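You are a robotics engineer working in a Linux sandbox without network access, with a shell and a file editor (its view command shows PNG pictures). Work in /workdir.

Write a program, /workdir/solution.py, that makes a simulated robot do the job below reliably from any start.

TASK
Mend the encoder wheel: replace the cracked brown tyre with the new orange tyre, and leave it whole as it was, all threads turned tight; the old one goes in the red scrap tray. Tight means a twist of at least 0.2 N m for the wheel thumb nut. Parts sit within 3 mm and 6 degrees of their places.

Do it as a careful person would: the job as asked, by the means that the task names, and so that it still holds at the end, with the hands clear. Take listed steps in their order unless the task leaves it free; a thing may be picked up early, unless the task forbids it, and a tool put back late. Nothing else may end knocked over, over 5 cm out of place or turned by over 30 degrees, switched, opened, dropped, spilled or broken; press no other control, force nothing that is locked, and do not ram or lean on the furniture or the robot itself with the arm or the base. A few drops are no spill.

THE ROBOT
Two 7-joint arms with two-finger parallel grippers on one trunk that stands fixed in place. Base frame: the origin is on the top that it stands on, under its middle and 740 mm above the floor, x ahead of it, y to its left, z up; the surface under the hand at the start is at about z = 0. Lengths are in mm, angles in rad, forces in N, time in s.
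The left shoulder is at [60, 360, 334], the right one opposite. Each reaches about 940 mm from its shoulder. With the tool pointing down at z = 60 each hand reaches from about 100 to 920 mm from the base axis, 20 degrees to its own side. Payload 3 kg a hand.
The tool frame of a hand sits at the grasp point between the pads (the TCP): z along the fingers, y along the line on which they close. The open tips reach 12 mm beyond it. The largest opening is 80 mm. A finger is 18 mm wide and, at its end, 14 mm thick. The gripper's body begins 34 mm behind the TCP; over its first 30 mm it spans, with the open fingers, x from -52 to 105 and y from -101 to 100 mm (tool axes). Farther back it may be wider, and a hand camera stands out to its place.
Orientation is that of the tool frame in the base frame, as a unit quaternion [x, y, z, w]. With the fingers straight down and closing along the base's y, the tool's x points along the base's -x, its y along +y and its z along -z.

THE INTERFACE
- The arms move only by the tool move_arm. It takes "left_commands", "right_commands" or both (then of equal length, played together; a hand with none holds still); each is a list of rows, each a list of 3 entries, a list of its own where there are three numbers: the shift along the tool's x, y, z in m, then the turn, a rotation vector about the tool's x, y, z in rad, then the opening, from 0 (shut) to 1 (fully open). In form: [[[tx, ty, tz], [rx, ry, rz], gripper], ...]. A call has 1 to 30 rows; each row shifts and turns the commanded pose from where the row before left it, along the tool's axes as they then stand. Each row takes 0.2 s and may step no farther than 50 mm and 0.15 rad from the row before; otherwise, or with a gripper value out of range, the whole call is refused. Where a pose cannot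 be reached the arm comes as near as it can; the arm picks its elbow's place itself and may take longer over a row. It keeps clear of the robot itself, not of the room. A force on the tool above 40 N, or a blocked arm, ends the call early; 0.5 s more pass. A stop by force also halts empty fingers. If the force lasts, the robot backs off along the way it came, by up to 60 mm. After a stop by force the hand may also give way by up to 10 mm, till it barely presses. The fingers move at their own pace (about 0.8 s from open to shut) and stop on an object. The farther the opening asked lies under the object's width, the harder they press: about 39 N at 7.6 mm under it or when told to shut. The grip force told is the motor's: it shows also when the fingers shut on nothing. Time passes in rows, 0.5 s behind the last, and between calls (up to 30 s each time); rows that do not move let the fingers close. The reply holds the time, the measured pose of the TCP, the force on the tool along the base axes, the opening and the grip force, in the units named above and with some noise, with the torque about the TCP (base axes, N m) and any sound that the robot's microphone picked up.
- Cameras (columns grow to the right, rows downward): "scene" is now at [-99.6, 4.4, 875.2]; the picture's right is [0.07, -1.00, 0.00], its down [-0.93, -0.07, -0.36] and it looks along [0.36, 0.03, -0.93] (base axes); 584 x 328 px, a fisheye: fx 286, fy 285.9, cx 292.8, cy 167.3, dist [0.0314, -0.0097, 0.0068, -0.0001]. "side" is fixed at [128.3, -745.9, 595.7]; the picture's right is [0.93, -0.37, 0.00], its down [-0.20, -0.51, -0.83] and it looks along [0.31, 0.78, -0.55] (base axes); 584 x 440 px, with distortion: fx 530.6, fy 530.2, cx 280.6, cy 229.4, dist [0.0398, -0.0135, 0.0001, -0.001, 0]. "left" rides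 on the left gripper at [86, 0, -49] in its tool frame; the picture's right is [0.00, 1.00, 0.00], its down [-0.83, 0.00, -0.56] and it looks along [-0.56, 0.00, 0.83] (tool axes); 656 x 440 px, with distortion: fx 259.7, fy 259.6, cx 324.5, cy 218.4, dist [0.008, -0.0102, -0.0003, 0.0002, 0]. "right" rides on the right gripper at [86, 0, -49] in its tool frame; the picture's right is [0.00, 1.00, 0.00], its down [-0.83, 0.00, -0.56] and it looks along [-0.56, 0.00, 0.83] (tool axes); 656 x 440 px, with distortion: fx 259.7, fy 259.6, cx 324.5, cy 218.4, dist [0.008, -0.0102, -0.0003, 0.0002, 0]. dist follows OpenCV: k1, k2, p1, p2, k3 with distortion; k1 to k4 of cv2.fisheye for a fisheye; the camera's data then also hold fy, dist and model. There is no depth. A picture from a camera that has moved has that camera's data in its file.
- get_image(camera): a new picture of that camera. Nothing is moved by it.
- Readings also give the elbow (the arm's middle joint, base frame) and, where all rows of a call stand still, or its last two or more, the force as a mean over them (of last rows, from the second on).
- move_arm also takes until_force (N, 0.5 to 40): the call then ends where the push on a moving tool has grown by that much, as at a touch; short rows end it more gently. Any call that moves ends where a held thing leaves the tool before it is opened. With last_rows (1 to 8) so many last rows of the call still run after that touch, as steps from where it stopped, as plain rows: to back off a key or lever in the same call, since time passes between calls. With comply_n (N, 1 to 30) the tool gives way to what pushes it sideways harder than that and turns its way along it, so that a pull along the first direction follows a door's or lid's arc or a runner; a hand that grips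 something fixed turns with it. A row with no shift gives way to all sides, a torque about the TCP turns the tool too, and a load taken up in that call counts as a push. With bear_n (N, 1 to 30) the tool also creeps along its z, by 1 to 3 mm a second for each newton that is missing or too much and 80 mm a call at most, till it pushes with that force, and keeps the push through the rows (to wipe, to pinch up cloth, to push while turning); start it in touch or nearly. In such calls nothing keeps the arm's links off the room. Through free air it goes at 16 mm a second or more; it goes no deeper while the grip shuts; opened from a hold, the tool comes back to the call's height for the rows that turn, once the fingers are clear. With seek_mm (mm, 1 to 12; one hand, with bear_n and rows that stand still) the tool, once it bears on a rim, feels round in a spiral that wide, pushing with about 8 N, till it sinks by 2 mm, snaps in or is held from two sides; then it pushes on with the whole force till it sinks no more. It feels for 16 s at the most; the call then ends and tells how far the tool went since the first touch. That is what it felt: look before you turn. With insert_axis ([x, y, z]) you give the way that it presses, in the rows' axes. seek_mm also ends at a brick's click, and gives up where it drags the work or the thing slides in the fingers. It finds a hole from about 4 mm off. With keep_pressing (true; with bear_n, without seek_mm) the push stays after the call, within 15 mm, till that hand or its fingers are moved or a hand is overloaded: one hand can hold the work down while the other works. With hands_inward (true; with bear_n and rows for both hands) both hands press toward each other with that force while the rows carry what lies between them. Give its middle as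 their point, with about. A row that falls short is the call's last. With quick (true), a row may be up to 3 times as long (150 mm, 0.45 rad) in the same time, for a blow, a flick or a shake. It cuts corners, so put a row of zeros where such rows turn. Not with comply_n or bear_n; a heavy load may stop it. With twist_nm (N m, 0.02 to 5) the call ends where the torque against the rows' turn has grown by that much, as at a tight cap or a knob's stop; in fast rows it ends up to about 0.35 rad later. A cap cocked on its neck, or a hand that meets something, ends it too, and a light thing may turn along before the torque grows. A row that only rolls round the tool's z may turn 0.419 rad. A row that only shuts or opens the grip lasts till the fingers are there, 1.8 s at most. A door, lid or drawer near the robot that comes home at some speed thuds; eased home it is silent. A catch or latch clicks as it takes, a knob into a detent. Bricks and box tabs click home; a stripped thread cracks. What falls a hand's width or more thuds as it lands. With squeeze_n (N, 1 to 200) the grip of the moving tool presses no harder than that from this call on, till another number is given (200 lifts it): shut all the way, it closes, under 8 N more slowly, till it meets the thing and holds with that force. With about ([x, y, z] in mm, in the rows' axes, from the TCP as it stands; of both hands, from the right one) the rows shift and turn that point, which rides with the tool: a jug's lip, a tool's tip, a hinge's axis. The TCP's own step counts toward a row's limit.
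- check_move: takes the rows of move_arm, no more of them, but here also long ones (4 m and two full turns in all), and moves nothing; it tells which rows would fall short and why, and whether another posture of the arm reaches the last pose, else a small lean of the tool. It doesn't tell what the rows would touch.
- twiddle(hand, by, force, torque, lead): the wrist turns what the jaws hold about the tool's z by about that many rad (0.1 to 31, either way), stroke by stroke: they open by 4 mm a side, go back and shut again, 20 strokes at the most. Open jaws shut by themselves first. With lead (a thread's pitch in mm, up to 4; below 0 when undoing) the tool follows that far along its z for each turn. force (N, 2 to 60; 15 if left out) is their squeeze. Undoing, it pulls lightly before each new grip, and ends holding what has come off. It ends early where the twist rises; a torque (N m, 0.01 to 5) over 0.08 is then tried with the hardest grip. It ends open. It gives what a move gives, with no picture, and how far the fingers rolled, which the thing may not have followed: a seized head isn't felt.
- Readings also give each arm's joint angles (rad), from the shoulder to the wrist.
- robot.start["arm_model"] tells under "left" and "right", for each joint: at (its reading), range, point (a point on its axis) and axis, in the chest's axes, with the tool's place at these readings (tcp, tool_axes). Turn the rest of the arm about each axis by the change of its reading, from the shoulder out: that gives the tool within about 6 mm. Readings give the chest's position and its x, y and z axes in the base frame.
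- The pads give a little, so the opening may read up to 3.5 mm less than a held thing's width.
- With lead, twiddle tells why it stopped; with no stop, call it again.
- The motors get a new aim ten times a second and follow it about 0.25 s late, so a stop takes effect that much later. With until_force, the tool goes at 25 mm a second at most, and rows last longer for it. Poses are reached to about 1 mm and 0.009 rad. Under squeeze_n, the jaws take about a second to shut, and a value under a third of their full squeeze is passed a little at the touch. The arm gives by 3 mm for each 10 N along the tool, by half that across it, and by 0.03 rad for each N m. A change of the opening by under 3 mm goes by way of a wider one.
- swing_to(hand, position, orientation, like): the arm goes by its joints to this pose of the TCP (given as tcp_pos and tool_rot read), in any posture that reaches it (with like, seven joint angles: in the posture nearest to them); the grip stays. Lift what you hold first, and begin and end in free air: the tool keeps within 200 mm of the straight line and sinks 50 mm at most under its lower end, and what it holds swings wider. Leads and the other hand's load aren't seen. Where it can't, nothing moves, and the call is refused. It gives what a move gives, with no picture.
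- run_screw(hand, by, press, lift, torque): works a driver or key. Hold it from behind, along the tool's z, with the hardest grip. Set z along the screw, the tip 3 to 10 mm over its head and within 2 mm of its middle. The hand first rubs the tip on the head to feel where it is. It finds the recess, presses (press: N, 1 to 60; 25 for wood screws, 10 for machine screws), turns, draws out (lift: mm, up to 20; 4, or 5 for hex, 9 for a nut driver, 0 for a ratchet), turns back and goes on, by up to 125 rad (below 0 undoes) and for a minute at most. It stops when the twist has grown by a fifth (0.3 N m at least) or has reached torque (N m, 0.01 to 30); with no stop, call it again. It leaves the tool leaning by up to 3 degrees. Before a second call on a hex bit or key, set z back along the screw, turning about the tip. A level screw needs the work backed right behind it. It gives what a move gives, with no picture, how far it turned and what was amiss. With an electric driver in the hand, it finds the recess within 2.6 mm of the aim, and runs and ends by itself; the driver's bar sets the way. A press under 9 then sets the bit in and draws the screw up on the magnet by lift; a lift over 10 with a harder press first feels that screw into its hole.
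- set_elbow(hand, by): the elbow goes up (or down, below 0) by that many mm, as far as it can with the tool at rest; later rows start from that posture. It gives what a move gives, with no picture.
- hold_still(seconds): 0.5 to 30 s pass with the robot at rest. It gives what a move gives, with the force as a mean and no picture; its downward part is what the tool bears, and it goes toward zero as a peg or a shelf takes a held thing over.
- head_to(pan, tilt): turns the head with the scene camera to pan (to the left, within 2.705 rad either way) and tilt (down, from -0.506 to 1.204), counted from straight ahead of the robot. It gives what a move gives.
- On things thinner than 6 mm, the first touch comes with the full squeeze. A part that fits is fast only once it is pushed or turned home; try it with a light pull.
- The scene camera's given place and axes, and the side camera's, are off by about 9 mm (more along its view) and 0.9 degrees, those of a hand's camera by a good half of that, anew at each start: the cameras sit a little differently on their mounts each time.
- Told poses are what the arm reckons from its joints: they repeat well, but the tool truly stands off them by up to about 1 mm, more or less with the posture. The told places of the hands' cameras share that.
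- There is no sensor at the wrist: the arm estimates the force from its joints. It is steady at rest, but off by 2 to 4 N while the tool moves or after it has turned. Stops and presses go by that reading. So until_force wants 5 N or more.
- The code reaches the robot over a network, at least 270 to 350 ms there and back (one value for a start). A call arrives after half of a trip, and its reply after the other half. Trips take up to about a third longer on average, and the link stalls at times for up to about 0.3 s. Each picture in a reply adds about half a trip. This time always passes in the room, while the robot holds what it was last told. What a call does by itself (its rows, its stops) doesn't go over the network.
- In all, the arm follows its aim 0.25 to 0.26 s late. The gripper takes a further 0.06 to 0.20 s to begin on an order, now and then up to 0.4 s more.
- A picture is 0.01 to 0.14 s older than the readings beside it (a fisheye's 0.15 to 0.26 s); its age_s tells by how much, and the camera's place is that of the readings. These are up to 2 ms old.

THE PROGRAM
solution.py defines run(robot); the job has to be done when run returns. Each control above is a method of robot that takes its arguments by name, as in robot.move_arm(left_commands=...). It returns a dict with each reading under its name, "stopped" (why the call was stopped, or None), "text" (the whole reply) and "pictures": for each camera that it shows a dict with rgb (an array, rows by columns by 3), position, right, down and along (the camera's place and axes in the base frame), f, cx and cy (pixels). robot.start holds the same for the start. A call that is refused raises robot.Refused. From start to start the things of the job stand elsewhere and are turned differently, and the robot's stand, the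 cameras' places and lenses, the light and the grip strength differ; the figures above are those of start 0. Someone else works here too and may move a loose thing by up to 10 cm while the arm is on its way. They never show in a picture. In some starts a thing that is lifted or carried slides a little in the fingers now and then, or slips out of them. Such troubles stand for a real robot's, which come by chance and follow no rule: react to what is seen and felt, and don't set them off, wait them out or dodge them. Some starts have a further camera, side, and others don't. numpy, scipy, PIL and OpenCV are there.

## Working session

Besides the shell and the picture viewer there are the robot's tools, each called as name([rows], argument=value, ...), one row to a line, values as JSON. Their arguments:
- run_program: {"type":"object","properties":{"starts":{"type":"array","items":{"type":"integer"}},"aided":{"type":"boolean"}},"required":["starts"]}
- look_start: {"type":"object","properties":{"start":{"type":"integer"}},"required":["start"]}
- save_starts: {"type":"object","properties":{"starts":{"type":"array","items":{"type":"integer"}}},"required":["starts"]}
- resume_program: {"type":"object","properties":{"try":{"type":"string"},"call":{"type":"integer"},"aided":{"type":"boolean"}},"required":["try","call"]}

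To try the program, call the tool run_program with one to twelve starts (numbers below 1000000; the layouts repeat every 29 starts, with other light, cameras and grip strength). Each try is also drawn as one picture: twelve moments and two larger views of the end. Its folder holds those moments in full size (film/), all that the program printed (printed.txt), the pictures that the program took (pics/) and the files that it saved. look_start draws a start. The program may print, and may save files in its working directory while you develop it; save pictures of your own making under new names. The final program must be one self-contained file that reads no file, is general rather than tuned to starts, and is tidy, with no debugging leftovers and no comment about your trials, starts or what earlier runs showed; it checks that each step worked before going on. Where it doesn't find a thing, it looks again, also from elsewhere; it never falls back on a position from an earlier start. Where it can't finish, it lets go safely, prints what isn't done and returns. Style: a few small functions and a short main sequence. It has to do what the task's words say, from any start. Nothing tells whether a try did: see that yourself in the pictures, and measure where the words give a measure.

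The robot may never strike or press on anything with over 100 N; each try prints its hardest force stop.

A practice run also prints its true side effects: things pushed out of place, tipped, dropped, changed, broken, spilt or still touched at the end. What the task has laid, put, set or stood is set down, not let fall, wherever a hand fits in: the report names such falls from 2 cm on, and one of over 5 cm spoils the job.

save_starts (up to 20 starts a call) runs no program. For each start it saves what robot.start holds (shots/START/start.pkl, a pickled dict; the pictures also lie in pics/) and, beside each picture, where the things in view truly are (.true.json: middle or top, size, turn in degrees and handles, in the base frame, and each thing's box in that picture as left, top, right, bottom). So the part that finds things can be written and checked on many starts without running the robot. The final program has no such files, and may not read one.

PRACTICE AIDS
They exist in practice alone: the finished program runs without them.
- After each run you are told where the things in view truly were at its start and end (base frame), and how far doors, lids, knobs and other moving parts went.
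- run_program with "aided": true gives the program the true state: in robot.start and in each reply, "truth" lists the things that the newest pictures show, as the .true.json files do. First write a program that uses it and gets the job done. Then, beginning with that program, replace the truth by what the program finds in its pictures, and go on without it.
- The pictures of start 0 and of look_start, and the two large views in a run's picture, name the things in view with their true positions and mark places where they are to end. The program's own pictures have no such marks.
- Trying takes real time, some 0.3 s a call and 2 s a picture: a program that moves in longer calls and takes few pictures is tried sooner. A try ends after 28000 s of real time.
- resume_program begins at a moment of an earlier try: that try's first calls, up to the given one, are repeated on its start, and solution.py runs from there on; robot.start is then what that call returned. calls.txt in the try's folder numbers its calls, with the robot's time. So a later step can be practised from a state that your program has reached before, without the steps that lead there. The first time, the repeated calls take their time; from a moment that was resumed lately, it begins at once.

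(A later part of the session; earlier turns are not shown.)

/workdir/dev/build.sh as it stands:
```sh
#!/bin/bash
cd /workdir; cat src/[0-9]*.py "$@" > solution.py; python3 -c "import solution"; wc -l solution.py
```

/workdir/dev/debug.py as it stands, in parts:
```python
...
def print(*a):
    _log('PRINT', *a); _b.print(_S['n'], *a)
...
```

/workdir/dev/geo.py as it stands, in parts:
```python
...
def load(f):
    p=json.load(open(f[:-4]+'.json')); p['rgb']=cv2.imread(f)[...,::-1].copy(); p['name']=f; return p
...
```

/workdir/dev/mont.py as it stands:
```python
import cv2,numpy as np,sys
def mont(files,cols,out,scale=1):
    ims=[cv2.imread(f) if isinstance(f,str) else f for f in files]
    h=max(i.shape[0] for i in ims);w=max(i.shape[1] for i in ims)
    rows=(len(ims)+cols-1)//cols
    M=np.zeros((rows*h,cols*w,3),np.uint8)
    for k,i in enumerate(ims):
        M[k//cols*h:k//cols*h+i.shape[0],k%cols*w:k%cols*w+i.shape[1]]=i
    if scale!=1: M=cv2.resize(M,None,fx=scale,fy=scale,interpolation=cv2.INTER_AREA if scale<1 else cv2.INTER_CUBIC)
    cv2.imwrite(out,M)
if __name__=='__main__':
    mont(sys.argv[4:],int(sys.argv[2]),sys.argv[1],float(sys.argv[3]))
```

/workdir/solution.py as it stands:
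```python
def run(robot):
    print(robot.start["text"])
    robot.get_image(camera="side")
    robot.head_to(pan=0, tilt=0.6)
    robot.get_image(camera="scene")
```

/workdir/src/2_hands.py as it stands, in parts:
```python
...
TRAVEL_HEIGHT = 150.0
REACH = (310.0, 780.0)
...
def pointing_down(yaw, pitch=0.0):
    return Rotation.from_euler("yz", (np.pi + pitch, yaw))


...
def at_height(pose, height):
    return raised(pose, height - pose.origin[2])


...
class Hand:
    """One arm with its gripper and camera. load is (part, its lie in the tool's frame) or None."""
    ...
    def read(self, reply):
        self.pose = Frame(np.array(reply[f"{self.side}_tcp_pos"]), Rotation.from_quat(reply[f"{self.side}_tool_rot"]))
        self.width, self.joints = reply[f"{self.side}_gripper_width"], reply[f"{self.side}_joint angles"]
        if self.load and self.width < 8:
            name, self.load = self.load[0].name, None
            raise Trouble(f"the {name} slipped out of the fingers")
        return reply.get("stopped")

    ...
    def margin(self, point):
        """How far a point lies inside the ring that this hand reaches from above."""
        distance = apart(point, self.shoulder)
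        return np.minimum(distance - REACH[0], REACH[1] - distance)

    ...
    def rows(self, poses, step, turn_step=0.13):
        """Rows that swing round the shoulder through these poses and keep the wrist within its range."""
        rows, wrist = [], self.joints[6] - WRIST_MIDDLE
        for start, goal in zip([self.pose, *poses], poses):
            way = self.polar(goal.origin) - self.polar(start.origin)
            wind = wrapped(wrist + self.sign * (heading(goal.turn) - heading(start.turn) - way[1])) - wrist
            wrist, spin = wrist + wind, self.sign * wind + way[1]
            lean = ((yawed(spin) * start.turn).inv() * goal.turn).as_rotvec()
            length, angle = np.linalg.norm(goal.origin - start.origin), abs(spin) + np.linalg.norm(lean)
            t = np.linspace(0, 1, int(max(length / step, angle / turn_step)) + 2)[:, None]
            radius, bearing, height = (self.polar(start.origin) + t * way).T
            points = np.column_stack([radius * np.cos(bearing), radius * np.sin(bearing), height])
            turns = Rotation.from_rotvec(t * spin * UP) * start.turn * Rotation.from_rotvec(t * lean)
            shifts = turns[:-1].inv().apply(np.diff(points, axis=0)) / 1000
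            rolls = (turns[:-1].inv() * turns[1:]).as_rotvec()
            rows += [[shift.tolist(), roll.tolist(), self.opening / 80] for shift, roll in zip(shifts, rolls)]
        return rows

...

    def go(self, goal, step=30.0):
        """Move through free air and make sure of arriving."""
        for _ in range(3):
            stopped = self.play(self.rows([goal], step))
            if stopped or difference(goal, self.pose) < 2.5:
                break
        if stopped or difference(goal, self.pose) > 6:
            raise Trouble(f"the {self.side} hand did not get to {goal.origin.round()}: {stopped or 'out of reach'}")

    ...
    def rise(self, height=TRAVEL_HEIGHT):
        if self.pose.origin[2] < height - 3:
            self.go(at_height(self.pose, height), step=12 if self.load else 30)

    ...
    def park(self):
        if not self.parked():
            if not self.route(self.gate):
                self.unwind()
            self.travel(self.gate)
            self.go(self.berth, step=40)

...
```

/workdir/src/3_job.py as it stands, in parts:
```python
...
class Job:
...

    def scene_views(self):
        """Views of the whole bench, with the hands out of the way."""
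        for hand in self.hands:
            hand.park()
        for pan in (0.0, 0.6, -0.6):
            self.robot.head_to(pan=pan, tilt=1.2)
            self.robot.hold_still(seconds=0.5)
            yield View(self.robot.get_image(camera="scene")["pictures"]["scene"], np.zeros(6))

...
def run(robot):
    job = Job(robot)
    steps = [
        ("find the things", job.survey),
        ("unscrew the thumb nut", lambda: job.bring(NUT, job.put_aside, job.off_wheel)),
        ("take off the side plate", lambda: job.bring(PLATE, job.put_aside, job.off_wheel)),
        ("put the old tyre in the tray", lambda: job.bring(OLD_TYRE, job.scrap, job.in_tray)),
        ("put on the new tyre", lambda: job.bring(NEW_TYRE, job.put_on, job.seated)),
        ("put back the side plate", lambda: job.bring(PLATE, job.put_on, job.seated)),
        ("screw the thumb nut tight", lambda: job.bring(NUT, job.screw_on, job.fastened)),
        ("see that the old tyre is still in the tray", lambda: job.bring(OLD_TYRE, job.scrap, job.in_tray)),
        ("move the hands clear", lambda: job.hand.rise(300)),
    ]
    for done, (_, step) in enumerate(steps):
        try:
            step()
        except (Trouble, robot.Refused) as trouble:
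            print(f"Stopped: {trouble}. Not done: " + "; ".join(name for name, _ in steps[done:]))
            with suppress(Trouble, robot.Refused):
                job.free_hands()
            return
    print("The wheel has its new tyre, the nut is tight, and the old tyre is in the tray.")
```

```bash
cd /workdir && python3 - <<'E'
p='src/2_hands.py'; s=open(p).read()
old='''        """Rows that swing round the shoulder through these poses and keep the wrist within its range."""
'''
new='''        """Rows through these poses: round the shoulder, not bulging toward the wall, the wrist within its range."""
'''
assert old in s; s=s.replace(old,new)
old='''            points = np.column_stack([radius * np.cos(bearing), radius * np.sin(bearing), height])
'''
new='''            x, y = radius * np.cos(bearing), radius * np.sin(bearing)
            farthest = np.maximum(np.linspace(x[0], x[-1], len(t)), REACH[0] + 40)
            points = np.column_stack([np.minimum(x, farthest), y, height])
'''
assert old in s; s=s.replace(old,new)
open(p,'w').write(s)
p='src/3_job.py'; s=open(p).read()
old='''        ("move the hands clear", lambda: job.hand.rise(300)),
'''
new='''        ("move the hands clear", job.park_hands),
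'''
assert old in s; s=s.replace(old,new)
old='''    def scene_views(self):
        """Views of the whole bench, with the hands out of the way."""
        for hand in self.hands:
            hand.park()
'''
new='''    def park_hands(self):
        for hand in self.hands:
            hand.park()

    def scene_views(self):
        """Views of the whole bench, with the hands out of the way."""
        self.park_hands()
'''
assert old in s; s=s.replace(old,new)
open(p,'w').write(s)
E
grep -n "rise(" src/*.py; dev/build.sh; awk 'length>120' solution.py; python3 - <<'E'
import pickle,numpy as np
import solution as S
class R: pass
r=R(); r.start=pickle.load(open('shots/0/start.pkl','rb'))
rng=np.random.default_rng(0); worst=0; miss=0
for side in ('right','left'):
    h=S.Hand(r,side)
    def P():
        if rng.random()<0.25: return h.gate
        while True:
            p=np.array([rng.uniform(30,650),rng.uniform(-550,550),rng.uniform(10,480)])
            if h.margin(p)>-40: return S.Frame(p,S.pointing_down(rng.uniform(-3,3)))
    for i in range(1500):
        h.pose=P(); g=P(); rows=h.rows([g],30); p,T=h.pose
        for sh,ro,_ in rows:
            p=p+T.apply(sh)*1000; T=T*S.Rotation.from_rotvec(ro)
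        worst=max(worst,max(np.linalg.norm(x[0]) for x in rows)); miss=max(miss,np.linalg.norm(p-g.origin))
print(worst,miss)
E
```

```text
src/2_hands.py:144:    def rise(self, height=TRAVEL_HEIGHT):
src/3_job.py:145:        hand.rise()
src/3_job.py:202:        hand.rise()
src/3_job.py:346:        self.hand.rise()
1110 solution.py
0.0535126264906633 1.3379351794287481e-12
```

save_starts(starts=[6000,6001,6002,6003,6004,6005,6006,6007,6008,6009,6010,6011,6012,6013,6014,6015,6016,6017,6018,6019])

```text
shots/6000: start.pkl, pics/000_scene.true.json, pics/000_right.true.json, pics/000_left.true.json, pics/000_side.true.json
shots/6001: start.pkl, pics/000_scene.true.json, pics/000_right.true.json, pics/000_left.true.json, pics/000_side.true.json
shots/6002: start.pkl, pics/000_scene.true.json, pics/000_right.true.json, pics/000_left.true.json, pics/000_side.true.json
shots/6003: start.pkl, pics/000_scene.true.json, pics/000_right.true.json, pics/000_left.true.json, pics/000_side.true.json
shots/6004: start.pkl, pics/000_scene.true.json, pics/000_right.true.json, pics/000_left.true.json, pics/000_side.true.json
shots/6005: start.pkl, pics/000_scene.true.json, pics/000_right.true.json, pics/000_left.true.json, pics/000_side.true.json
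shots/6006: start.pkl, pics/000_scene.true.json, pics/000_right.true.json, pics/000_left.true.json, pics/000_side.true.json
shots/6007: start.pkl, pics/000_scene.true.json, pics/000_right.true.json, pics/000_left.true.json, pics/000_side.true.json
shots/6008: start.pkl, pics/000_scene.true.json, pics/000_right.true.json, pics/000_left.true.json, pics/000_side.true.json
shots/6009: start.pkl, pics/000_scene.true.json, pics/000_right.true.json, pics/000_left.true.json, pics/000_side.true.json
shots/6010: start.pkl, pics/000_scene.true.json, pics/000_right.true.json, pics/000_left.true.json, pics/000_side.true.json
shots/6011: start.pkl, pics/000_scene.true.json, pics/000_right.true.json, pics/000_left.true.json, pics/000_side.true.json
shots/6012: start.pkl, pics/000_scene.true.json, pics/000_right.true.json, pics/000_left.true.json, pics/000_side.true.json
shots/6013: start.pkl, pics/000_scene.true.json, pics/000_right.true.json, pics/000_left.true.json, pics/000_side.true.json
shots/6014: start.pkl, pics/000_scene.true.json, pics/000_right.true.json, pics/000_left.true.json, pics/000_side.true.json
shots/6015: start.pkl, pics/000_scene.true.json, pics/000_right.true.json, pics/000_left.true.json, pics/000_side.true.json
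shots/6016: start.pkl, pics/000_scene.true.json, pics/000_right.true.json, pics/000_left.true.json, pics/000_side.true.json
shots/6017: start.pkl, pics/000_scene.true.json, pics/000_right.true.json, pics/000_left.true.json, pics/000_side.true.json
shots/6018: start.pkl, pics/000_scene.true.json, pics/000_right.true.json, pics/000_left.true.json, pics/000_side.true.json
shots/6019: start.pkl, pics/000_scene.true.json, pics/000_right.true.json, pics/000_left.true.json, pics/000_side.true.json
```

save_starts(starts=[6020,6021,6022,6023,6024,6025,6026,6027,6028,6029,6030,6031,6032,6033,6034,6035,6036,6037,6038,6039])

```text
shots/6020: start.pkl, pics/000_scene.true.json, pics/000_right.true.json, pics/000_left.true.json, pics/000_side.true.json
shots/6021: start.pkl, pics/000_scene.true.json, pics/000_right.true.json, pics/000_left.true.json, pics/000_side.true.json
shots/6022: start.pkl, pics/000_scene.true.json, pics/000_right.true.json, pics/000_left.true.json, pics/000_side.true.json
shots/6023: start.pkl, pics/000_scene.true.json, pics/000_right.true.json, pics/000_left.true.json, pics/000_side.true.json
shots/6024: start.pkl, pics/000_scene.true.json, pics/000_right.true.json, pics/000_left.true.json, pics/000_side.true.json
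shots/6025: start.pkl, pics/000_scene.true.json, pics/000_right.true.json, pics/000_left.true.json, pics/000_side.true.json
shots/6026: start.pkl, pics/000_scene.true.json, pics/000_right.true.json, pics/000_left.true.json, pics/000_side.true.json
shots/6027: start.pkl, pics/000_scene.true.json, pics/000_right.true.json, pics/000_left.true.json, pics/000_side.true.json
shots/6028: start.pkl, pics/000_scene.true.json, pics/000_right.true.json, pics/000_left.true.json, pics/000_side.true.json
shots/6029: start.pkl, pics/000_scene.true.json, pics/000_right.true.json, pics/000_left.true.json, pics/000_side.true.json
shots/6030: start.pkl, pics/000_scene.true.json, pics/000_right.true.json, pics/000_left.true.json, pics/000_side.true.json
shots/6031: start.pkl, pics/000_scene.true.json, pics/000_right.true.json, pics/000_left.true.json, pics/000_side.true.json
shots/6032: start.pkl, pics/000_scene.true.json, pics/000_right.true.json, pics/000_left.true.json, pics/000_side.true.json
shots/6033: start.pkl, pics/000_scene.true.json, pics/000_right.true.json, pics/000_left.true.json, pics/000_side.true.json
shots/6034: start.pkl, pics/000_scene.true.json, pics/000_right.true.json, pics/000_left.true.json, pics/000_side.true.json
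shots/6035: start.pkl, pics/000_scene.true.json, pics/000_right.true.json, pics/000_left.true.json, pics/000_side.true.json
shots/6036: start.pkl, pics/000_scene.true.json, pics/000_right.true.json, pics/000_left.true.json, pics/000_side.true.json
shots/6037: start.pkl, pics/000_scene.true.json, pics/000_right.true.json, pics/000_left.true.json, pics/000_side.true.json
shots/6038: start.pkl, pics/000_scene.true.json, pics/000_right.true.json, pics/000_left.true.json, pics/000_side.true.json
shots/6039: start.pkl, pics/000_scene.true.json, pics/000_right.true.json, pics/000_left.true.json, pics/000_side.true.json
```

save_starts(starts=[6040,6058,6060,6062,6063,6064,6069,6087,6089,6091,6092,6093,6098,6116,6118,6120,6121,6122,6127,6145])

```text
shots/6040: start.pkl, pics/000_scene.true.json, pics/000_right.true.json, pics/000_left.true.json, pics/000_side.true.json
shots/6058: start.pkl, pics/000_scene.true.json, pics/000_right.true.json, pics/000_left.true.json, pics/000_side.true.json
shots/6060: start.pkl, pics/000_scene.true.json, pics/000_right.true.json, pics/000_left.true.json, pics/000_side.true.json
shots/6062: start.pkl, pics/000_scene.true.json, pics/000_right.true.json, pics/000_left.true.json, pics/000_side.true.json
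shots/6063: start.pkl, pics/000_scene.true.json, pics/000_right.true.json, pics/000_left.true.json, pics/000_side.true.json
shots/6064: start.pkl, pics/000_scene.true.json, pics/000_right.true.json, pics/000_left.true.json, pics/000_side.true.json
shots/6069: start.pkl, pics/000_scene.true.json, pics/000_right.true.json, pics/000_left.true.json, pics/000_side.true.json
shots/6087: start.pkl, pics/000_scene.true.json, pics/000_right.true.json, pics/000_left.true.json, pics/000_side.true.json
shots/6089: start.pkl, pics/000_scene.true.json, pics/000_right.true.json, pics/000_left.true.json, pics/000_side.true.json
shots/6091: start.pkl, pics/000_scene.true.json, pics/000_right.true.json, pics/000_left.true.json, pics/000_side.true.json
shots/6092: start.pkl, pics/000_scene.true.json, pics/000_right.true.json, pics/000_left.true.json, pics/000_side.true.json
shots/6093: start.pkl, pics/000_scene.true.json, pics/000_right.true.json, pics/000_left.true.json, pics/000_side.true.json
shots/6098: start.pkl, pics/000_scene.true.json, pics/000_right.true.json, pics/000_left.true.json, pics/000_side.true.json
shots/6116: start.pkl, pics/000_scene.true.json, pics/000_right.true.json, pics/000_left.true.json, pics/000_side.true.json
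shots/6118: start.pkl, pics/000_scene.true.json, pics/000_right.true.json, pics/000_left.true.json, pics/000_side.true.json
shots/6120: start.pkl, pics/000_scene.true.json, pics/000_right.true.json, pics/000_left.true.json, pics/000_side.true.json
shots/6121: start.pkl, pics/000_scene.true.json, pics/000_right.true.json, pics/000_left.true.json, pics/000_side.true.json
shots/6122: start.pkl, pics/000_scene.true.json, pics/000_right.true.json, pics/000_left.true.json, pics/000_side.true.json
shots/6127: start.pkl, pics/000_scene.true.json, pics/000_right.true.json, pics/000_left.true.json, pics/000_side.true.json
shots/6145: start.pkl, pics/000_scene.true.json, pics/000_right.true.json, pics/000_left.true.json, pics/000_side.true.json
```

save_starts(starts=[6147,6149,6150,6151,6156,6174,6176,6178,6179,6203,6205,6207,6208,6232,6234,6236,6237,6263,6265,6266])

```text
shots/6147: start.pkl, pics/000_scene.true.json, pics/000_right.true.json, pics/000_left.true.json, pics/000_side.true.json
shots/6149: start.pkl, pics/000_scene.true.json, pics/000_right.true.json, pics/000_left.true.json, pics/000_side.true.json
shots/6150: start.pkl, pics/000_scene.true.json, pics/000_right.true.json, pics/000_left.true.json, pics/000_side.true.json
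shots/6151: start.pkl, pics/000_scene.true.json, pics/000_right.true.json, pics/000_left.true.json, pics/000_side.true.json
shots/6156: start.pkl, pics/000_scene.true.json, pics/000_right.true.json, pics/000_left.true.json, pics/000_side.true.json
shots/6174: start.pkl, pics/000_scene.true.json, pics/000_right.true.json, pics/000_left.true.json, pics/000_side.true.json
shots/6176: start.pkl, pics/000_scene.true.json, pics/000_right.true.json, pics/000_left.true.json, pics/000_side.true.json
shots/6178: start.pkl, pics/000_scene.true.json, pics/000_right.true.json, pics/000_left.true.json, pics/000_side.true.json
shots/6179: start.pkl, pics/000_scene.true.json, pics/000_right.true.json, pics/000_left.true.json, pics/000_side.true.json
shots/6203: start.pkl, pics/000_scene.true.json, pics/000_right.true.json, pics/000_left.true.json, pics/000_side.true.json
shots/6205: start.pkl, pics/000_scene.true.json, pics/000_right.true.json, pics/000_left.true.json, pics/000_side.true.json
shots/6207: start.pkl, pics/000_scene.true.json, pics/000_right.true.json, pics/000_left.true.json, pics/000_side.true.json
shots/6208: start.pkl, pics/000_scene.true.json, pics/000_right.true.json, pics/000_left.true.json, pics/000_side.true.json
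shots/6232: start.pkl, pics/000_scene.true.json, pics/000_right.true.json, pics/000_left.true.json, pics/000_side.true.json
shots/6234: start.pkl, pics/000_scene.true.json, pics/000_right.true.json, pics/000_left.true.json, pics/000_side.true.json
shots/6236: start.pkl, pics/000_scene.true.json, pics/000_right.true.json, pics/000_left.true.json, pics/000_side.true.json
shots/6237: start.pkl, pics/000_scene.true.json, pics/000_right.true.json, pics/000_left.true.json, pics/000_side.true.json
shots/6263: start.pkl, pics/000_scene.true.json, pics/000_right.true.json, pics/000_left.true.json, pics/000_side.true.json
shots/6265: start.pkl, pics/000_scene.true.json, pics/000_right.true.json, pics/000_left.true.json, pics/000_side.true.json
shots/6266: start.pkl, pics/000_scene.true.json, pics/000_right.true.json, pics/000_left.true.json, pics/000_side.true.json
```

```bash
cd /workdir && python3 - <<'E'
p='src/2_hands.py'; s=open(p).read()
old='''    def rise(self, height=TRAVEL_HEIGHT):
        if self.pose.origin[2] < height - 3:
            self.go(at_height(self.pose, height), step=12 if self.load else 30)
'''
new='''    def rise(self):
        if self.pose.origin[2] < TRAVEL_HEIGHT - 3:
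            self.go(at_height(self.pose, TRAVEL_HEIGHT), step=12 if self.load else 30)
'''
assert old in s; s=s.replace(old,new); open(p,'w').write(s)
E
dev/build.sh; python3 - <<'E'
import pickle,numpy as np,glob,json
import solution as S
class R: pass
r=R(); r.start=pickle.load(open('shots/0/start.pkl','rb'))
rng=np.random.default_rng(0); worst=0; most=0
for side in ('right','left'):
    h=S.Hand(r,side)
    def P():
        if rng.random()<0.3: return h.gate
        while True:
            p=np.array([rng.uniform(0,650),rng.uniform(-500,500),rng.uniform(10,480)])
            if h.margin(p)>-40: return S.Frame(p,S.pointing_down(rng.uniform(-3,3)))
    for i in range(3000):
        h.pose=P(); g=P(); h.pose=S.at_height(h.pose,g.origin[2]); rows=h.rows([g],30)
        w=max(np.linalg.norm(x[0]) for x in rows)
        if w>worst: worst=w; arg=(side,h.pose.origin.round(),g.origin.round())
print(worst,arg)
np.set_printoptions(suppress=True,linewidth=200)
W={}
for f in glob.glob('shots/*/pics/*.true.json'):
    n=int(f.split('/')[1]); d=json.load(open(f)); d=d if isinstance(d,list) else d.get('things',d)
    for t in d:
        if t['name']=='wheel thumb nut': W[n%29]=t['centre'][0]
rows=[]
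for f in glob.glob('shots/*/start.pkl'):
    st=pickle.load(open(f,'rb')); n=int(f.split('/')[1]); a,b=np.array(st['right_tcp_pos']),np.array(st['left_tcp_pos'])
    rows.append([n,n%29,W[n%29],*a,*b,max(a[0],b[0])-W[n%29],max(np.hypot(a[0]-60,a[1]+360),np.hypot(b[0]-60,b[1]-360)),np.linalg.norm(a-b),min(np.hypot(a[0]-60,a[1]+360),np.hypot(b[0]-60,b[1]-360))])
rows=np.array(rows).round()
print(len(rows),rows.min(0),rows.max(0),sep='\n')
for k,s in ((9,-1),(10,-1),(11,1),(12,1)): print(k); print(rows[np.argsort(s*rows[:,k])[:5]])
E
```

```text
1110 solution.py
0.05430532872993674 ('left', array([  38., -453.,  480.]), array([300., 620., 480.]))
170
[   0.    0.  170.  407. -455.  291.  320.   28.  292.  199.  461.  331.  266.]
[18452.    28.   270.   644.    89.   399.   642.   537.   400.   376.   697.   629.   571.]
9
[[5052.    6.  220.  596. -119.  326.  519.  324.  368.  376.  587.  451.  460.]
 [6174.   26.  170.  480.  -71.  336.  545.  397.  378.  375.  510.  475.  486.]
 [6024.   21.  270.  644. -177.  386.  529.  267.  313.  374.  612.  465.  478.]
 [5002.   14.  270.  583. -296.  368.  642.  231.  371.  372.  596.  530.  527.]
 [   6.    6.  220.  590. -160.  301.  565.  392.  303.  370.  566.  554.  506.]]
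10
[[ 6118.    28.   270.   619.    55.   300.   414.   529.   396.   349.   697.   525.   393.]
 [18452.     8.   220.   587.    50.   295.   436.   511.   363.   367.   668.   489.   406.]
 [ 6176.    28.   270.   553.    87.   334.   407.   491.   400.   283.   666.   434.   371.]
 [ 5045.    28.   270.   553.    86.   302.   365.   488.   332.   283.   665.   445.   331.]
 [ 6002.    28.   270.   555.    75.   310.   469.   481.   318.   285.   659.   415.   426.]]
11
[[5006.   18.  220.  465. -140.  379.  446.  190.  359.  245.  461.  331.  422.]
 [   4.    4.  270.  501. -262.  304.  479.   77.  382.  231.  505.  349.  451.]
 [5027.   10.  270.  459. -286.  330.  481.   62.  390.  211.  516.  353.  406.]
 [6000.   26.  170.  482.  -59.  338.  453.  293.  339.  312.  518.  354.  399.]
 [5055.    9.  270.  440. -279.  322.  480.   71.  363.  210.  510.  355.  388.]]
12
[[5016.   28.  270.  525.   89.  361.  320.  415.  311.  255.  646.  389.  266.]
 [6069.    8.  220.  484.  -32.  383.  328.  413.  322.  264.  536.  476.  273.]
 [6127.    8.  220.  485.   27.  383.  363.  422.  302.  265.  574.  422.  309.]
 [6263.   28.  270.  551.   67.  331.  369.  457.  312.  281.  651.  431.  324.]
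 [5045.   28.  270.  553.   86.  302.  365.  488.  332.  283.  665.  445.  331.]]
```

```bash
cd /workdir && sed -i 's/def go(self, goal, step=30.0):/def go(self, goal, step=25.0):/' src/2_hands.py && grep -n "def go" src/2_hands.py && dev/build.sh dev/debug.py
```

```text
109:    def go(self, goal, step=25.0):
1182 solution.py
```

run_program(starts=[18452,5052,6174,6024,6118,6176,5006,5016,6069,6000,404040,5002])

```text
start 18452: the program ran to its end; ended at 824 s after 454 calls; force stops 0; side effects: none; picture: runs/046_start18452/film.png
truly, at the start (base frame, mm): new orange tyre middle [307.0, 384.0, 8.0], turned -11.0 degrees; blue side plate middle [220.0, 100.0, 91.0], turned -90.0 degrees; wheel thumb nut middle [220.0, 100.0, 105.0], turned -90.0 degrees; cracked brown tyre middle [220.0, 100.0, 76.0], turned -90.0 degrees; scrap top [270.0, -135.0, 4.0], turned -90.0 degrees; leaflet middle [521.0, 19.0, 133.0], turned -92.0 degrees; smooth black tyre middle [335.0, 300.0, 8.0], turned -90.0 degrees
truly, at the end (base frame, mm): new orange tyre middle [219.0, 100.0, 76.0], turned -88.0 degrees; blue side plate middle [220.0, 100.0, 91.0], turned 12.0 degrees; wheel thumb nut middle [220.0, 100.0, 105.0], turned 87.0 degrees; cracked brown tyre middle [270.0, -135.0, 12.0], turned -91.0 degrees; scrap top [270.0, -135.0, 4.0], turned -90.0 degrees
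454 The wheel has its new tyre, the nut is tight, and the old tyre is in the tray.

start 5052: the program ran to its end; ended at 876 s after 468 calls; force stops 0; side effects: none; picture: runs/046_start5052/film.png
truly, at the start (base frame, mm): new orange tyre middle [234.0, 198.0, 8.0], turned 41.0 degrees; blue side plate middle [220.0, 50.0, 91.0], turned -90.0 degrees; wheel thumb nut middle [220.0, 50.0, 105.0], turned -90.0 degrees; cracked brown tyre middle [220.0, 50.0, 76.0], turned -90.0 degrees; scrap top [270.0, -185.0, 4.0], turned -90.0 degrees; leaflet middle [478.0, -48.0, 133.0], turned -87.0 degrees; smooth black tyre middle [335.0, 250.0, 8.0], turned -90.0 degrees
truly, at the end (base frame, mm): new orange tyre middle [220.0, 50.0, 76.0], turned -81.0 degrees; blue side plate middle [220.0, 50.0, 91.0], turned -99.0 degrees; wheel thumb nut middle [220.0, 50.0, 105.0], turned -32.0 degrees; cracked brown tyre middle [269.0, -185.0, 12.0], turned -90.0 degrees; scrap top [270.0, -185.0, 4.0], turned -90.0 degrees
314 Trouble: the thumb nut slipped out of the fingers
468 The wheel has its new tyre, the nut is tight, and the old tyre is in the tray.

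start 6174: the program ran to its end; ended at 971 s after 530 calls; force stops 1, the hardest at 40 N; side effects: none; picture: runs/046_start6174/film.png
truly, at the start (base frame, mm): new orange tyre middle [152.0, 264.0, 8.0], turned -99.0 degrees; blue side plate middle [170.0, 50.0, 91.0], turned -90.0 degrees; wheel thumb nut middle [170.0, 50.0, 105.0], turned -90.0 degrees; cracked brown tyre middle [170.0, 50.0, 76.0], turned -90.0 degrees; scrap top [220.0, -185.0, 4.0], turned -90.0 degrees; leaflet middle [483.0, 49.0, 133.0], turned -91.0 degrees; red scrap tray middle [220.0, -185.0, 14.0], turned -90.0 degrees
truly, at the end (base frame, mm): new orange tyre middle [170.0, 51.0, 76.0], turned -67.0 degrees; blue side plate middle [170.0, 50.0, 91.0], turned -2.0 degrees; wheel thumb nut middle [170.0, 50.0, 105.0], turned -24.0 degrees; cracked brown tyre middle [219.0, -185.0, 12.0], turned -89.0 degrees; scrap top [220.0, -185.0, 4.0], turned -90.0 degrees
275 Trouble: the new tyre is held aslant
303 Trouble: the new tyre has moved
530 The wheel has its new tyre, the nut is tight, and the old tyre is in the tray.

start 6024: the program ran to its end; ended at 722 s after 401 calls; force stops 0; side effects: none; picture: runs/046_start6024/film.png
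truly, at the start (base frame, mm): new orange tyre middle [218.0, 201.0, 8.0], turned 46.0 degrees; blue side plate middle [270.0, 50.0, 91.0], turned -90.0 degrees; wheel thumb nut middle [270.0, 50.0, 105.0], turned -90.0 degrees; cracked brown tyre middle [270.0, 50.0, 76.0], turned -90.0 degrees; scrap top [320.0, -185.0, 4.0], turned -90.0 degrees; smooth black tyre middle [385.0, 250.0, 8.0], turned -90.0 degrees; leaflet middle [534.0, 15.0, 133.0], turned -91.0 degrees
truly, at the end (base frame, mm): new orange tyre middle [270.0, 50.0, 76.0], turned -61.0 degrees; blue side plate middle [270.0, 50.0, 91.0], turned 163.0 degrees; wheel thumb nut middle [270.0, 50.0, 105.0], turned -157.0 degrees; cracked brown tyre middle [318.0, -185.0, 12.0], turned -90.0 degrees; scrap top [320.0, -185.0, 4.0], turned -90.0 degrees
401 The wheel has its new tyre, the nut is tight, and the old tyre is in the tray.

start 6118: the program ran to its end; ended at 761 s after 405 calls; force stops 0; side effects: none; picture: runs/046_start6118/film.png
truly, at the start (base frame, mm): new orange tyre middle [220.0, 338.0, 8.0], turned 117.0 degrees; blue side plate middle [270.0, 150.0, 91.0], turned -90.0 degrees; wheel thumb nut middle [270.0, 150.0, 105.0], turned -90.0 degrees; cracked brown tyre middle [270.0, 150.0, 76.0], turned -90.0 degrees; scrap top [320.0, -85.0, 4.0], turned -90.0 degrees; leaflet middle [560.0, 88.0, 133.0], turned -92.0 degrees; smooth black tyre middle [385.0, 350.0, 8.0], turned -90.0 degrees; red scrap tray middle [320.0, -85.0, 14.0], turned -90.0 degrees
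truly, at the end (base frame, mm): new orange tyre middle [269.0, 150.0, 76.0], turned -38.0 degrees; blue side plate middle [270.0, 150.0, 91.0], turned -107.0 degrees; wheel thumb nut middle [270.0, 150.0, 105.0], turned -22.0 degrees; cracked brown tyre middle [319.0, -84.0, 12.0], turned -90.0 degrees; scrap top [320.0, -85.0, 4.0], turned -90.0 degrees
405 The wheel has its new tyre, the nut is tight, and the old tyre is in the tray.

start 6176: the program ran to its end; ended at 787 s after 426 calls; force stops 0; side effects: none; picture: runs/046_start6176/film.png
truly, at the start (base frame, mm): new orange tyre middle [220.0, 338.0, 8.0], turned 117.0 degrees; blue side plate middle [270.0, 150.0, 91.0], turned -90.0 degrees; wheel thumb nut middle [270.0, 150.0, 105.0], turned -90.0 degrees; cracked brown tyre middle [270.0, 150.0, 76.0], turned -90.0 degrees; scrap top [320.0, -85.0, 4.0], turned -90.0 degrees; leaflet middle [560.0, 88.0, 133.0], turned -92.0 degrees; smooth black tyre middle [385.0, 350.0, 8.0], turned -90.0 degrees; red scrap tray middle [320.0, -85.0, 14.0], turned -90.0 degrees
truly, at the end (base frame, mm): new orange tyre middle [269.0, 150.0, 76.0], turned -65.0 degrees; blue side plate middle [270.0, 150.0, 91.0], turned -84.0 degrees; wheel thumb nut middle [270.0, 150.0, 105.0], turned 88.0 degrees; cracked brown tyre middle [319.0, -85.0, 12.0], turned -90.0 degrees; scrap top [320.0, -85.0, 4.0], turned -90.0 degrees
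283 Trouble: the thumb nut has moved
426 The wheel has its new tyre, the nut is tight, and the old tyre is in the tray.

start 5006: the program ran to its end; ended at 870 s after 454 calls; force stops 0; side effects: none; picture: runs/046_start5006/film.png
truly, at the start (base frame, mm): new orange tyre middle [115.0, 123.0, 8.0], turned 105.0 degrees; blue side plate middle [220.0, 50.0, 91.0], turned -90.0 degrees; wheel thumb nut middle [220.0, 50.0, 105.0], turned -90.0 degrees; cracked brown tyre middle [220.0, 50.0, 76.0], turned -90.0 degrees; scrap top [270.0, -185.0, 4.0], turned -90.0 degrees; leaflet middle [520.0, 107.0, 133.0], turned -87.0 degrees; smooth black tyre middle [335.0, 250.0, 8.0], turned -90.0 degrees; red scrap tray middle [270.0, -185.0, 14.0], turned -90.0 degrees
truly, at the end (base frame, mm): new orange tyre middle [220.0, 50.0, 76.0], turned -76.0 degrees; blue side plate middle [220.0, 50.0, 91.0], turned -93.0 degrees; wheel thumb nut middle [220.0, 50.0, 105.0], turned -90.0 degrees; cracked brown tyre middle [268.0, -185.0, 12.0], turned -92.0 degrees; scrap top [270.0, -185.0, 4.0], turned -90.0 degrees
454 The wheel has its new tyre, the nut is tight, and the old tyre is in the tray.

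start 5016: the program ran to its end; ended at 743 s after 394 calls; force stops 0; side effects: none; picture: runs/046_start5016/film.png
truly, at the start (base frame, mm): new orange tyre middle [220.0, 338.0, 8.0], turned 117.0 degrees; blue side plate middle [270.0, 150.0, 91.0], turned -90.0 degrees; wheel thumb nut middle [270.0, 150.0, 105.0], turned -90.0 degrees; cracked brown tyre middle [270.0, 150.0, 76.0], turned -90.0 degrees; scrap top [320.0, -85.0, 4.0], turned -90.0 degrees; leaflet middle [560.0, 88.0, 133.0], turned -92.0 degrees; smooth black tyre middle [385.0, 350.0, 8.0], turned -90.0 degrees; red scrap tray middle [320.0, -85.0, 14.0], turned -90.0 degrees
truly, at the end (base frame, mm): new orange tyre middle [270.0, 150.0, 76.0], turned -35.0 degrees; blue side plate middle [270.0, 151.0, 91.0], turned 147.0 degrees; wheel thumb nut middle [270.0, 150.0, 105.0], turned -137.0 degrees; cracked brown tyre middle [319.0, -85.0, 12.0], turned -90.0 degrees; scrap top [320.0, -85.0, 4.0], turned -90.0 degrees
394 The wheel has its new tyre, the nut is tight, and the old tyre is in the tray.

start 6069: the program ran to its end; ended at 778 s after 426 calls; force stops 0; side effects: none; picture: runs/046_start6069/film.png
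truly, at the start (base frame, mm): new orange tyre middle [307.0, 384.0, 8.0], turned -11.0 degrees; blue side plate middle [220.0, 100.0, 91.0], turned -90.0 degrees; wheel thumb nut middle [220.0, 100.0, 105.0], turned -90.0 degrees; cracked brown tyre middle [220.0, 100.0, 76.0], turned -90.0 degrees; scrap top [270.0, -135.0, 4.0], turned -90.0 degrees; leaflet middle [521.0, 19.0, 133.0], turned -92.0 degrees; smooth black tyre middle [335.0, 300.0, 8.0], turned -90.0 degrees; red scrap tray middle [270.0, -135.0, 14.0], turned -90.0 degrees
truly, at the end (base frame, mm): new orange tyre middle [220.0, 100.0, 76.0], turned -103.0 degrees; blue side plate middle [220.0, 100.0, 91.0], turned -108.0 degrees; wheel thumb nut middle [220.0, 100.0, 105.0], turned -144.0 degrees; cracked brown tyre middle [269.0, -134.0, 12.0], turned -90.0 degrees; scrap top [270.0, -135.0, 4.0], turned -90.0 degrees
107 Trouble: the thumb nut slipped out of the fingers
426 The wheel has its new tyre, the nut is tight, and the old tyre is in the tray.

start 6000: the program ran to its end; ended at 1179 s after 734 calls; force stops 0; side effects: none; picture: runs/046_start6000/film.png
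truly, at the start (base frame, mm): new orange tyre middle [152.0, 264.0, 8.0], turned -99.0 degrees; blue side plate middle [170.0, 50.0, 91.0], turned -90.0 degrees; wheel thumb nut middle [170.0, 50.0, 105.0], turned -90.0 degrees; cracked brown tyre middle [170.0, 50.0, 76.0], turned -90.0 degrees; scrap top [220.0, -185.0, 4.0], turned -90.0 degrees; leaflet middle [483.0, 49.0, 133.0], turned -91.0 degrees; smooth black tyre middle [285.0, 250.0, 8.0], turned -90.0 degrees; red scrap tray middle [220.0, -185.0, 14.0], turned -90.0 degrees
truly, at the end (base frame, mm): new orange tyre middle [170.0, 50.0, 76.0], turned 157.0 degrees; blue side plate middle [170.0, 51.0, 91.0], turned -93.0 degrees; wheel thumb nut middle [170.0, 50.0, 105.0], turned 158.0 degrees; cracked brown tyre middle [219.0, -186.0, 12.0], turned -91.0 degrees; scrap top [220.0, -185.0, 4.0], turned -90.0 degrees
269 Trouble: the fingers met something on their way to the new tyre
297 Trouble: the fingers met something on their way to the new tyre
321 Trouble: the fingers met something on their way to the new tyre
364 Trouble: the fingers met something on their way to the new tyre
395 Trouble: the fingers met something on their way to the new tyre
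421 Trouble: the fingers met something on their way to the new tyre
452 Trouble: the right hand has no way to [155. 266.  64.]
480 Trouble: the new tyre is held aslant
734 The wheel has its new tyre, the nut is tight, and the old tyre is in the tray.

start 404040: the program ran to its end; ended at 855 s after 468 calls; force stops 0; side effects: none; picture: runs/046_start404040/film.png
truly, at the start (base frame, mm): new orange tyre middle [313.0, -77.0, 8.0], turned 122.0 degrees; blue side plate middle [220.0, 0.0, 91.0], turned -90.0 degrees; wheel thumb nut middle [220.0, 0.0, 105.0], turned -90.0 degrees; cracked brown tyre middle [220.0, 0.0, 76.0], turned -90.0 degrees; scrap top [270.0, -235.0, 4.0], turned -90.0 degrees; leaflet middle [500.0, -58.0, 133.0], turned -89.0 degrees; core tube middle [315.0, -515.0, 26.0], turned -90.0 degrees; red scrap tray middle [270.0, -235.0, 14.0], turned -90.0 degrees; plunger needle middle [245.0, -510.0, 29.0], turned -90.0 degrees; core tube middle [311.0, -575.0, 26.0], turned -90.0 degrees; plunger needle middle [245.0, -555.0, 29.0], turned -90.0 degrees; smooth black tyre middle [335.0, 200.0, 8.0], turned -90.0 degrees; needle holder middle [245.0, -555.0, 14.0], turned -90.0 degrees; plunger needle middle [245.0, -600.0, 29.0], turned -90.0 degrees; core tube middle [315.0, -635.0, 26.0], turned -90.0 degrees; small blue seal middle [172.0, -495.0, 4.0], turned -90.0 degrees
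truly, at the end (base frame, mm): new orange tyre middle [220.0, 1.0, 76.0], turned 26.0 degrees; blue side plate middle [220.0, 0.0, 91.0], turned -136.0 degrees; wheel thumb nut middle [220.0, 0.0, 105.0], turned 37.0 degrees; cracked brown tyre middle [267.0, -236.0, 12.0], turned -90.0 degrees; scrap top [270.0, -235.0, 4.0], turned -90.0 degrees
251 Trouble: the new tyre has moved
468 The wheel has its new tyre, the nut is tight, and the old tyre is in the tray.

start 5002: the program ran to its end; ended at 848 s after 443 calls; force stops 0; side effects: none; picture: runs/046_start5002/film.png
truly, at the start (base frame, mm): new orange tyre middle [178.0, 125.0, 8.0], turned -176.0 degrees; blue side plate middle [270.0, 0.0, 91.0], turned -90.0 degrees; wheel thumb nut middle [270.0, 0.0, 105.0], turned -90.0 degrees; cracked brown tyre middle [270.0, 0.0, 76.0], turned -90.0 degrees; scrap top [320.0, -235.0, 4.0], turned -90.0 degrees; leaflet middle [539.0, -88.0, 133.0], turned -101.0 degrees; smooth black tyre middle [385.0, 200.0, 8.0], turned -90.0 degrees
truly, at the end (base frame, mm): new orange tyre middle [271.0, 0.0, 76.0], turned -162.0 degrees; blue side plate middle [269.0, 0.0, 91.0], turned -63.0 degrees; wheel thumb nut middle [270.0, 0.0, 105.0], turned 135.0 degrees; cracked brown tyre middle [319.0, -235.0, 12.0], turned -90.0 degrees; scrap top [320.0, -235.0, 4.0], turned -90.0 degrees
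443 The wheel has its new tyre, the nut is tight, and the old tyre is in the tray.
```

```bash
cd /workdir && grep "passed its limit" runs/046_start6174/log.txt | cut -c1-260; cat dev/lg.sh; W=250 dev/lg.sh 046_start6000 255 325 'POSE|PRINT|until_force|check_move' | cut -c1-290
```

```text
482 871 move_arm r 19 {'twist_nm': 1.2} [170.2, 49.3, 112.1] yaw 1.56 [-0. -0.] w 26.5 g 19.6 F [0.9, 1.1, -1.8] Tz 0.01 j [ 0.7  0.1  0.6  2.6 -0.2  0.4 -0.1] stops so far: 1, the hardest at 40 N stopped in row 14 (right hand): the force on the tool passed it
#!/bin/bash
# lg.sh run from to [pattern]
sed -e 's/stops so far: \([0-9]*\), the hardest at/S\1/' -e "s/{'by': //; s/'force': //; s/'torque': //; s/'lead': //; s/{'until_force': /uf/; s/{'squeeze_n': /sq/; s/move_arm/mv/; s/(right hand)//; s/(left hand)//; s/the force on the tool changed by.*/touch/; s/; the commanded pose is now the measured one//; s/\.0,/,/g; s/\.0\]/]/g; s/  */ /g" /workdir/runs/$1/log.txt | grep -v " pic " | awk -v a=$2 -v b=$3 '$1>=a && $1<=b' | grep -E "${4:-.}" | cut -c1-${W:-190}
260 462 check_move right hand would fall short: row 5, 6 (row 5: the arm would meet the robot's body; short by 11.0 mm and 0.0 rad; no clear posture 
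261 462 check_move right hand would fall short: row 2, 3, 4, 5, 6 (row 2: the arm would meet the other arm; short by 78.0 mm and 0.0 rad; no clear po
262 462 check_move right hand would fall short: row 5, 6 (row 5: the arm would meet the robot's body; short by 11.0 mm and 0.0 rad; no clear posture 
263 462 POSE pick_up right [152.5 261.49 18.95] yaw 1.83 [-0.12 0.45 -0.89] clear -3 strain 0 cpu 0.1
269 475 PRINT Trouble: the fingers met something on their way to the new tyre
273 482 POSE vantage right [184.83 166.86 150. ] yaw 1.90 [-0. 0. -1.] clear 48 strain 0 cpu 0.1
279 491 check_move right hand would fall short: row 4, 5 (row 4: the arm would meet the robot's body; short by 12.0 mm and 0.0 rad; no clear posture 
280 491 check_move right hand would fall short: row 2, 3, 4, 5 (row 2: the arm would meet the other arm; short by 60.0 mm and 0.0 rad; no clear postu
281 491 check_move right hand would fall short: row 4, 5 (row 4: the arm would meet the robot's body; short by 12.0 mm and 0.0 rad; no clear posture 
282 491 check_move right hand would fall short: row 5, 6 (row 5: the arm would meet the robot's body; short by 12.0 mm and 0.0 rad; no clear posture 
283 491 check_move right hand would fall short: row 2, 3, 4, 5, 6 (row 2: the arm would meet the other arm; short by 60.0 mm and 0.0 rad; no clear po
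284 491 check_move right hand would fall short: row 5, 6 (row 5: the arm would meet the robot's body; short by 12.0 mm and 0.0 rad; no clear posture 
285 491 check_move right hand would fall short: row 5, 6 (row 5: the arm would meet the robot's body; short by 12.0 mm and 0.0 rad; no clear posture 
286 491 check_move right hand would fall short: row 2, 3, 4, 5, 6 (row 2: the arm would meet the other arm; short by 60.0 mm and 0.0 rad; no clear po
287 491 check_move right hand would fall short: row 5, 6 (row 5: the arm would meet the robot's body; short by 12.0 mm and 0.0 rad; no clear posture 
288 491 check_move right hand would fall short: row 3, 4, 5 (row 3: the arm would meet the other arm; short by 11.0 mm and 0.035 rad; no clear postur
289 491 check_move right hand would fall short: row 2, 3, 4, 5 (row 2: the arm would meet the other arm; short by 60.0 mm and 0.0 rad; no clear postu
290 491 check_move right hand would fall short: row 3, 4, 5 (row 3: the arm would meet the other arm; short by 5.0 mm and 0.0 rad; no clear posture r
291 491 POSE pick_up right [153.71 261.14 19.66] yaw 1.90 [-0.15 0.44 -0.89] clear -2 strain 0 cpu 0.2
297 504 PRINT Trouble: the fingers met something on their way to the new tyre
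299 506 POSE vantage right [214.9 182.04 150. ] yaw -2.48 [-0. -0. -1.] clear 20 strain 0 cpu 0.1
303 511 check_move right hand would fall short: row 6, 7 (row 6: the arm would meet the robot's body; short by 11.0 mm and 0.0 rad; no clear posture 
304 511 check_move right hand would fall short: row 2, 3, 4, 5, 6, 7 (row 2: the arm would meet the other arm; short by 55.0 mm and 0.0 rad; no clear
305 511 check_move right hand would fall short: row 6, 7 (row 6: the arm would meet the robot's body; short by 11.0 mm and 0.0 rad; no clear posture 
306 511 check_move right hand would fall short: row 7, 8 (row 7: the arm would meet the robot's body; short by 11.0 mm and 0.0 rad; no clear posture 
307 511 check_move right hand would fall short: row 2, 3, 4, 5, 6, 7, 8 (row 2: the arm would meet the other arm; short by 55.0 mm and 0.0 rad; no cl
308 511 check_move right hand would fall short: row 7, 8 (row 7: the arm would meet the robot's body; short by 11.0 mm and 0.0 rad; no clear posture 
309 511 check_move right hand would fall short: row 7, 8 (row 7: the arm would meet the robot's body; short by 12.0 mm and 0.0 rad; no clear posture 
310 511 check_move right hand would fall short: row 2, 3, 4, 5, 6, 7, 8 (row 2: the arm would meet the other arm; short by 55.0 mm and 0.0 rad; no cl
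311 511 check_move right hand would fall short: row 7, 8 (row 7: the arm would meet the robot's body; short by 12.0 mm and 0.0 rad; no clear posture 
312 511 check_move right hand would fall short: row 6, 7 (row 6: the arm would meet the robot's body; short by 12.0 mm and 0.0 rad; no clear posture 
313 511 check_move right hand would fall short: row 2, 3, 4, 5, 6, 7 (row 2: the arm would meet the other arm; short by 55.0 mm and 0.0 rad; no clear
314 511 check_move right hand would fall short: row 6, 7 (row 6: the arm would meet the robot's body; short by 12.0 mm and 0.0 rad; no clear posture 
315 511 POSE pick_up right [154.15 263.94 18.73] yaw 1.97 [-0.18 0.43 -0.89] clear -3 strain 0 cpu 0.2
321 528 PRINT Trouble: the fingers met something on their way to the new tyre
325 534 check_move right hand would fall short: row 7, 8 (row 7: the arm would meet the other arm; short by 96.0 mm and 0.0 rad; another posture of t
```

```bash
cd /workdir && grep -E "POSE pick_up|PRINT" runs/046_start6000/log.txt | cut -c1-200; echo; grep -E "POSE pick_up|PRINT" runs/046_start6174/log.txt | cut -c1-200; cat dev/fl.py
```

```text
263 462 POSE pick_up right [152.5  261.49  18.95] yaw 1.83 [-0.12  0.45 -0.89] clear -3 strain 0 cpu 0.1
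269 475 PRINT Trouble: the fingers met something on their way to the new tyre
291 491 POSE pick_up right [153.71 261.14  19.66] yaw 1.90 [-0.15  0.44 -0.89] clear -2 strain 0 cpu 0.2
297 504 PRINT Trouble: the fingers met something on their way to the new tyre
315 511 POSE pick_up right [154.15 263.94  18.73] yaw 1.97 [-0.18  0.43 -0.89] clear -3 strain 0 cpu 0.2
321 528 PRINT Trouble: the fingers met something on their way to the new tyre
358 552 POSE pick_up right [155.19 265.19  18.79] yaw 2.81 [-0.44  0.15 -0.89] clear -4 strain 0 cpu 0.2
364 569 PRINT Trouble: the fingers met something on their way to the new tyre
387 587 POSE pick_up right [153.61 261.72  19.32] yaw 1.84 [-0.12  0.45 -0.89] clear -1 strain 0 cpu 0.2
395 602 PRINT Trouble: the fingers met something on their way to the new tyre
413 608 POSE pick_up right [154.33 263.06  18.8 ] yaw 1.91 [-0.15  0.44 -0.89] clear -1 strain 0 cpu 0.2
421 628 PRINT Trouble: the fingers met something on their way to the new tyre
448 652 POSE pick_up right [154.87 265.85  18.9 ] yaw 1.98 [-0.18  0.42 -0.89] clear -1 strain 0 cpu 0.2
452 659 PRINT Trouble: the right hand has no way to [155. 266.  64.]
469 667 POSE pick_up right [152.92 262.42  19.32] yaw 2.05 [-0.21  0.41 -0.89] clear -3 strain 0 cpu 0.2
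480 694 PRINT Trouble: the new tyre is held aslant
505 742 POSE pick_up right [279.35 -65.95  16.65] yaw -2.61 [-0. -0. -1.] clear 17 strain 0 cpu 0.1
537 799 POSE pick_up right [218.88 188.66  18.73] yaw -1.83 [-0. -0. -1.] clear 26 strain 0 cpu 0.1
586 883 POSE pick_up right [203.01 -71.95  18.19] yaw 1.56 [ 0.  0. -1.] clear 22 strain 0 cpu 0.1
734 1179 PRINT The wheel has its new tyre, the nut is tight, and the old tyre is in the tray.

264 444 POSE pick_up right [152.7  261.13  18.46] yaw 2.88 [-0.45  0.12 -0.89] clear -6 strain 0 cpu 0.2
275 473 PRINT Trouble: the new tyre is held aslant
299 518 POSE pick_up right [242.89 -67.02  16.64] yaw 1.90 [-0.  0. -1.] clear 21 strain 0 cpu 0.1
303 524 PRINT Trouble: the new tyre has moved
313 534 POSE pick_up right [307.07 -26.46  16.96] yaw 0.13 [ 0.  0. -1.] clear 12 strain 0 cpu 0.1
350 601 POSE pick_up right [216.8  191.17  18.38] yaw -1.84 [-0. -0. -1.] clear 23 strain 0 cpu 0.1
388 669 POSE pick_up right [283.51 121.76  18.61] yaw -2.35 [-0. -0. -1.] clear 24 strain 0 cpu 0.1
530 971 PRINT The wheel has its new tyre, the nut is tight, and the old tyre is in the tray.
import sys,pickle,json,time,glob,os
sys.path.insert(0,'/workdir/dev')
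for f in sorted(glob.glob('/workdir/src/[0-9]*.py')): exec(open(f).read())
from geo import load
from mont import mont
np.set_printoptions(suppress=True,precision=3,linewidth=200)
def fits(run): return pickle.load(open(f'/workdir/runs/{run}/fits.pkl','rb'))
import functools
@functools.cache
def picmap(run):
    ns=[int(l.split()[0]) for l in open(f'/workdir/runs/{run}/log.txt') if l.split()[2:3]==['pic']]
    fs=sorted([f for f in glob.glob(f'/workdir/runs/{run}/pics/*.png') if '/000_' not in f],key=lambda f:int(os.path.basename(f).split('_')[0]))
    return dict(zip(ns,fs))
def pic(run,n,cam=None): return load(picmap(run)[n])
def view(run,r):
    v=View(pic(run,r['n'],r['cam']),np.zeros(6)); v.origin=r['origin']; v.axes=r['axes']; return v
PARTS={p.name:p for p in (NUT,PLATE,OLD_TYRE,NEW_TYRE)}
def crop(v,part,lies,size=520,dots=40):
    c=v.project(lies[0].centre); h=max(5,int(1.35*max(d[0] for d in part.drums)*v.picture["f"]/((lies[0].centre-v.origin)@v.axes[:,2])))
    s=size/(2*h); M=np.array([[s,0,size/2-s*c[0]],[0,s,size/2-s*c[1]]])
    im=cv2.warpAffine(v.picture['rgb'][...,::-1].copy(),M,(size,size),flags=cv2.INTER_CUBIC)
    a=np.linspace(0,2*np.pi,dots,endpoint=False)
    for l,col in zip(lies,[(0,0,255),(0,255,255),(255,0,255)]):
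        u,w=np.linalg.svd(l.axis[None])[2][1:]
        for r,z in [(d[0],d[k]) for d in part.drums for k in (1,2)]+[(part.bore,part.drums[-1][2])]:
            for p in v.project(l.centre+z*l.axis+r*(np.cos(a)[:,None]*u+np.sin(a)[:,None]*w)):
                cv2.circle(im,tuple(((M@np.r_[p,1])*8).astype(int).tolist()),9,col,-1,cv2.LINE_AA,3)
    return im
if __name__=='__main__':
    ims=[]
    for a in sys.argv[1:]:
        run,ns=a.split(':'); F=fits(run)['fits']
        for n in ns.split(','):
            r=[r for r in F if r['n']==int(n)]; r=max(r,key=lambda r:r['q']); im=crop(view(run,r),PARTS[r['part']],[Lie(*r['lie'])]); cv2.putText(im,f'{run}:{n}',(5,20),0,0.6,(0,255,255),2); ims.append(im)
    mont(ims,3,'/workdir/dev/a.png')
```

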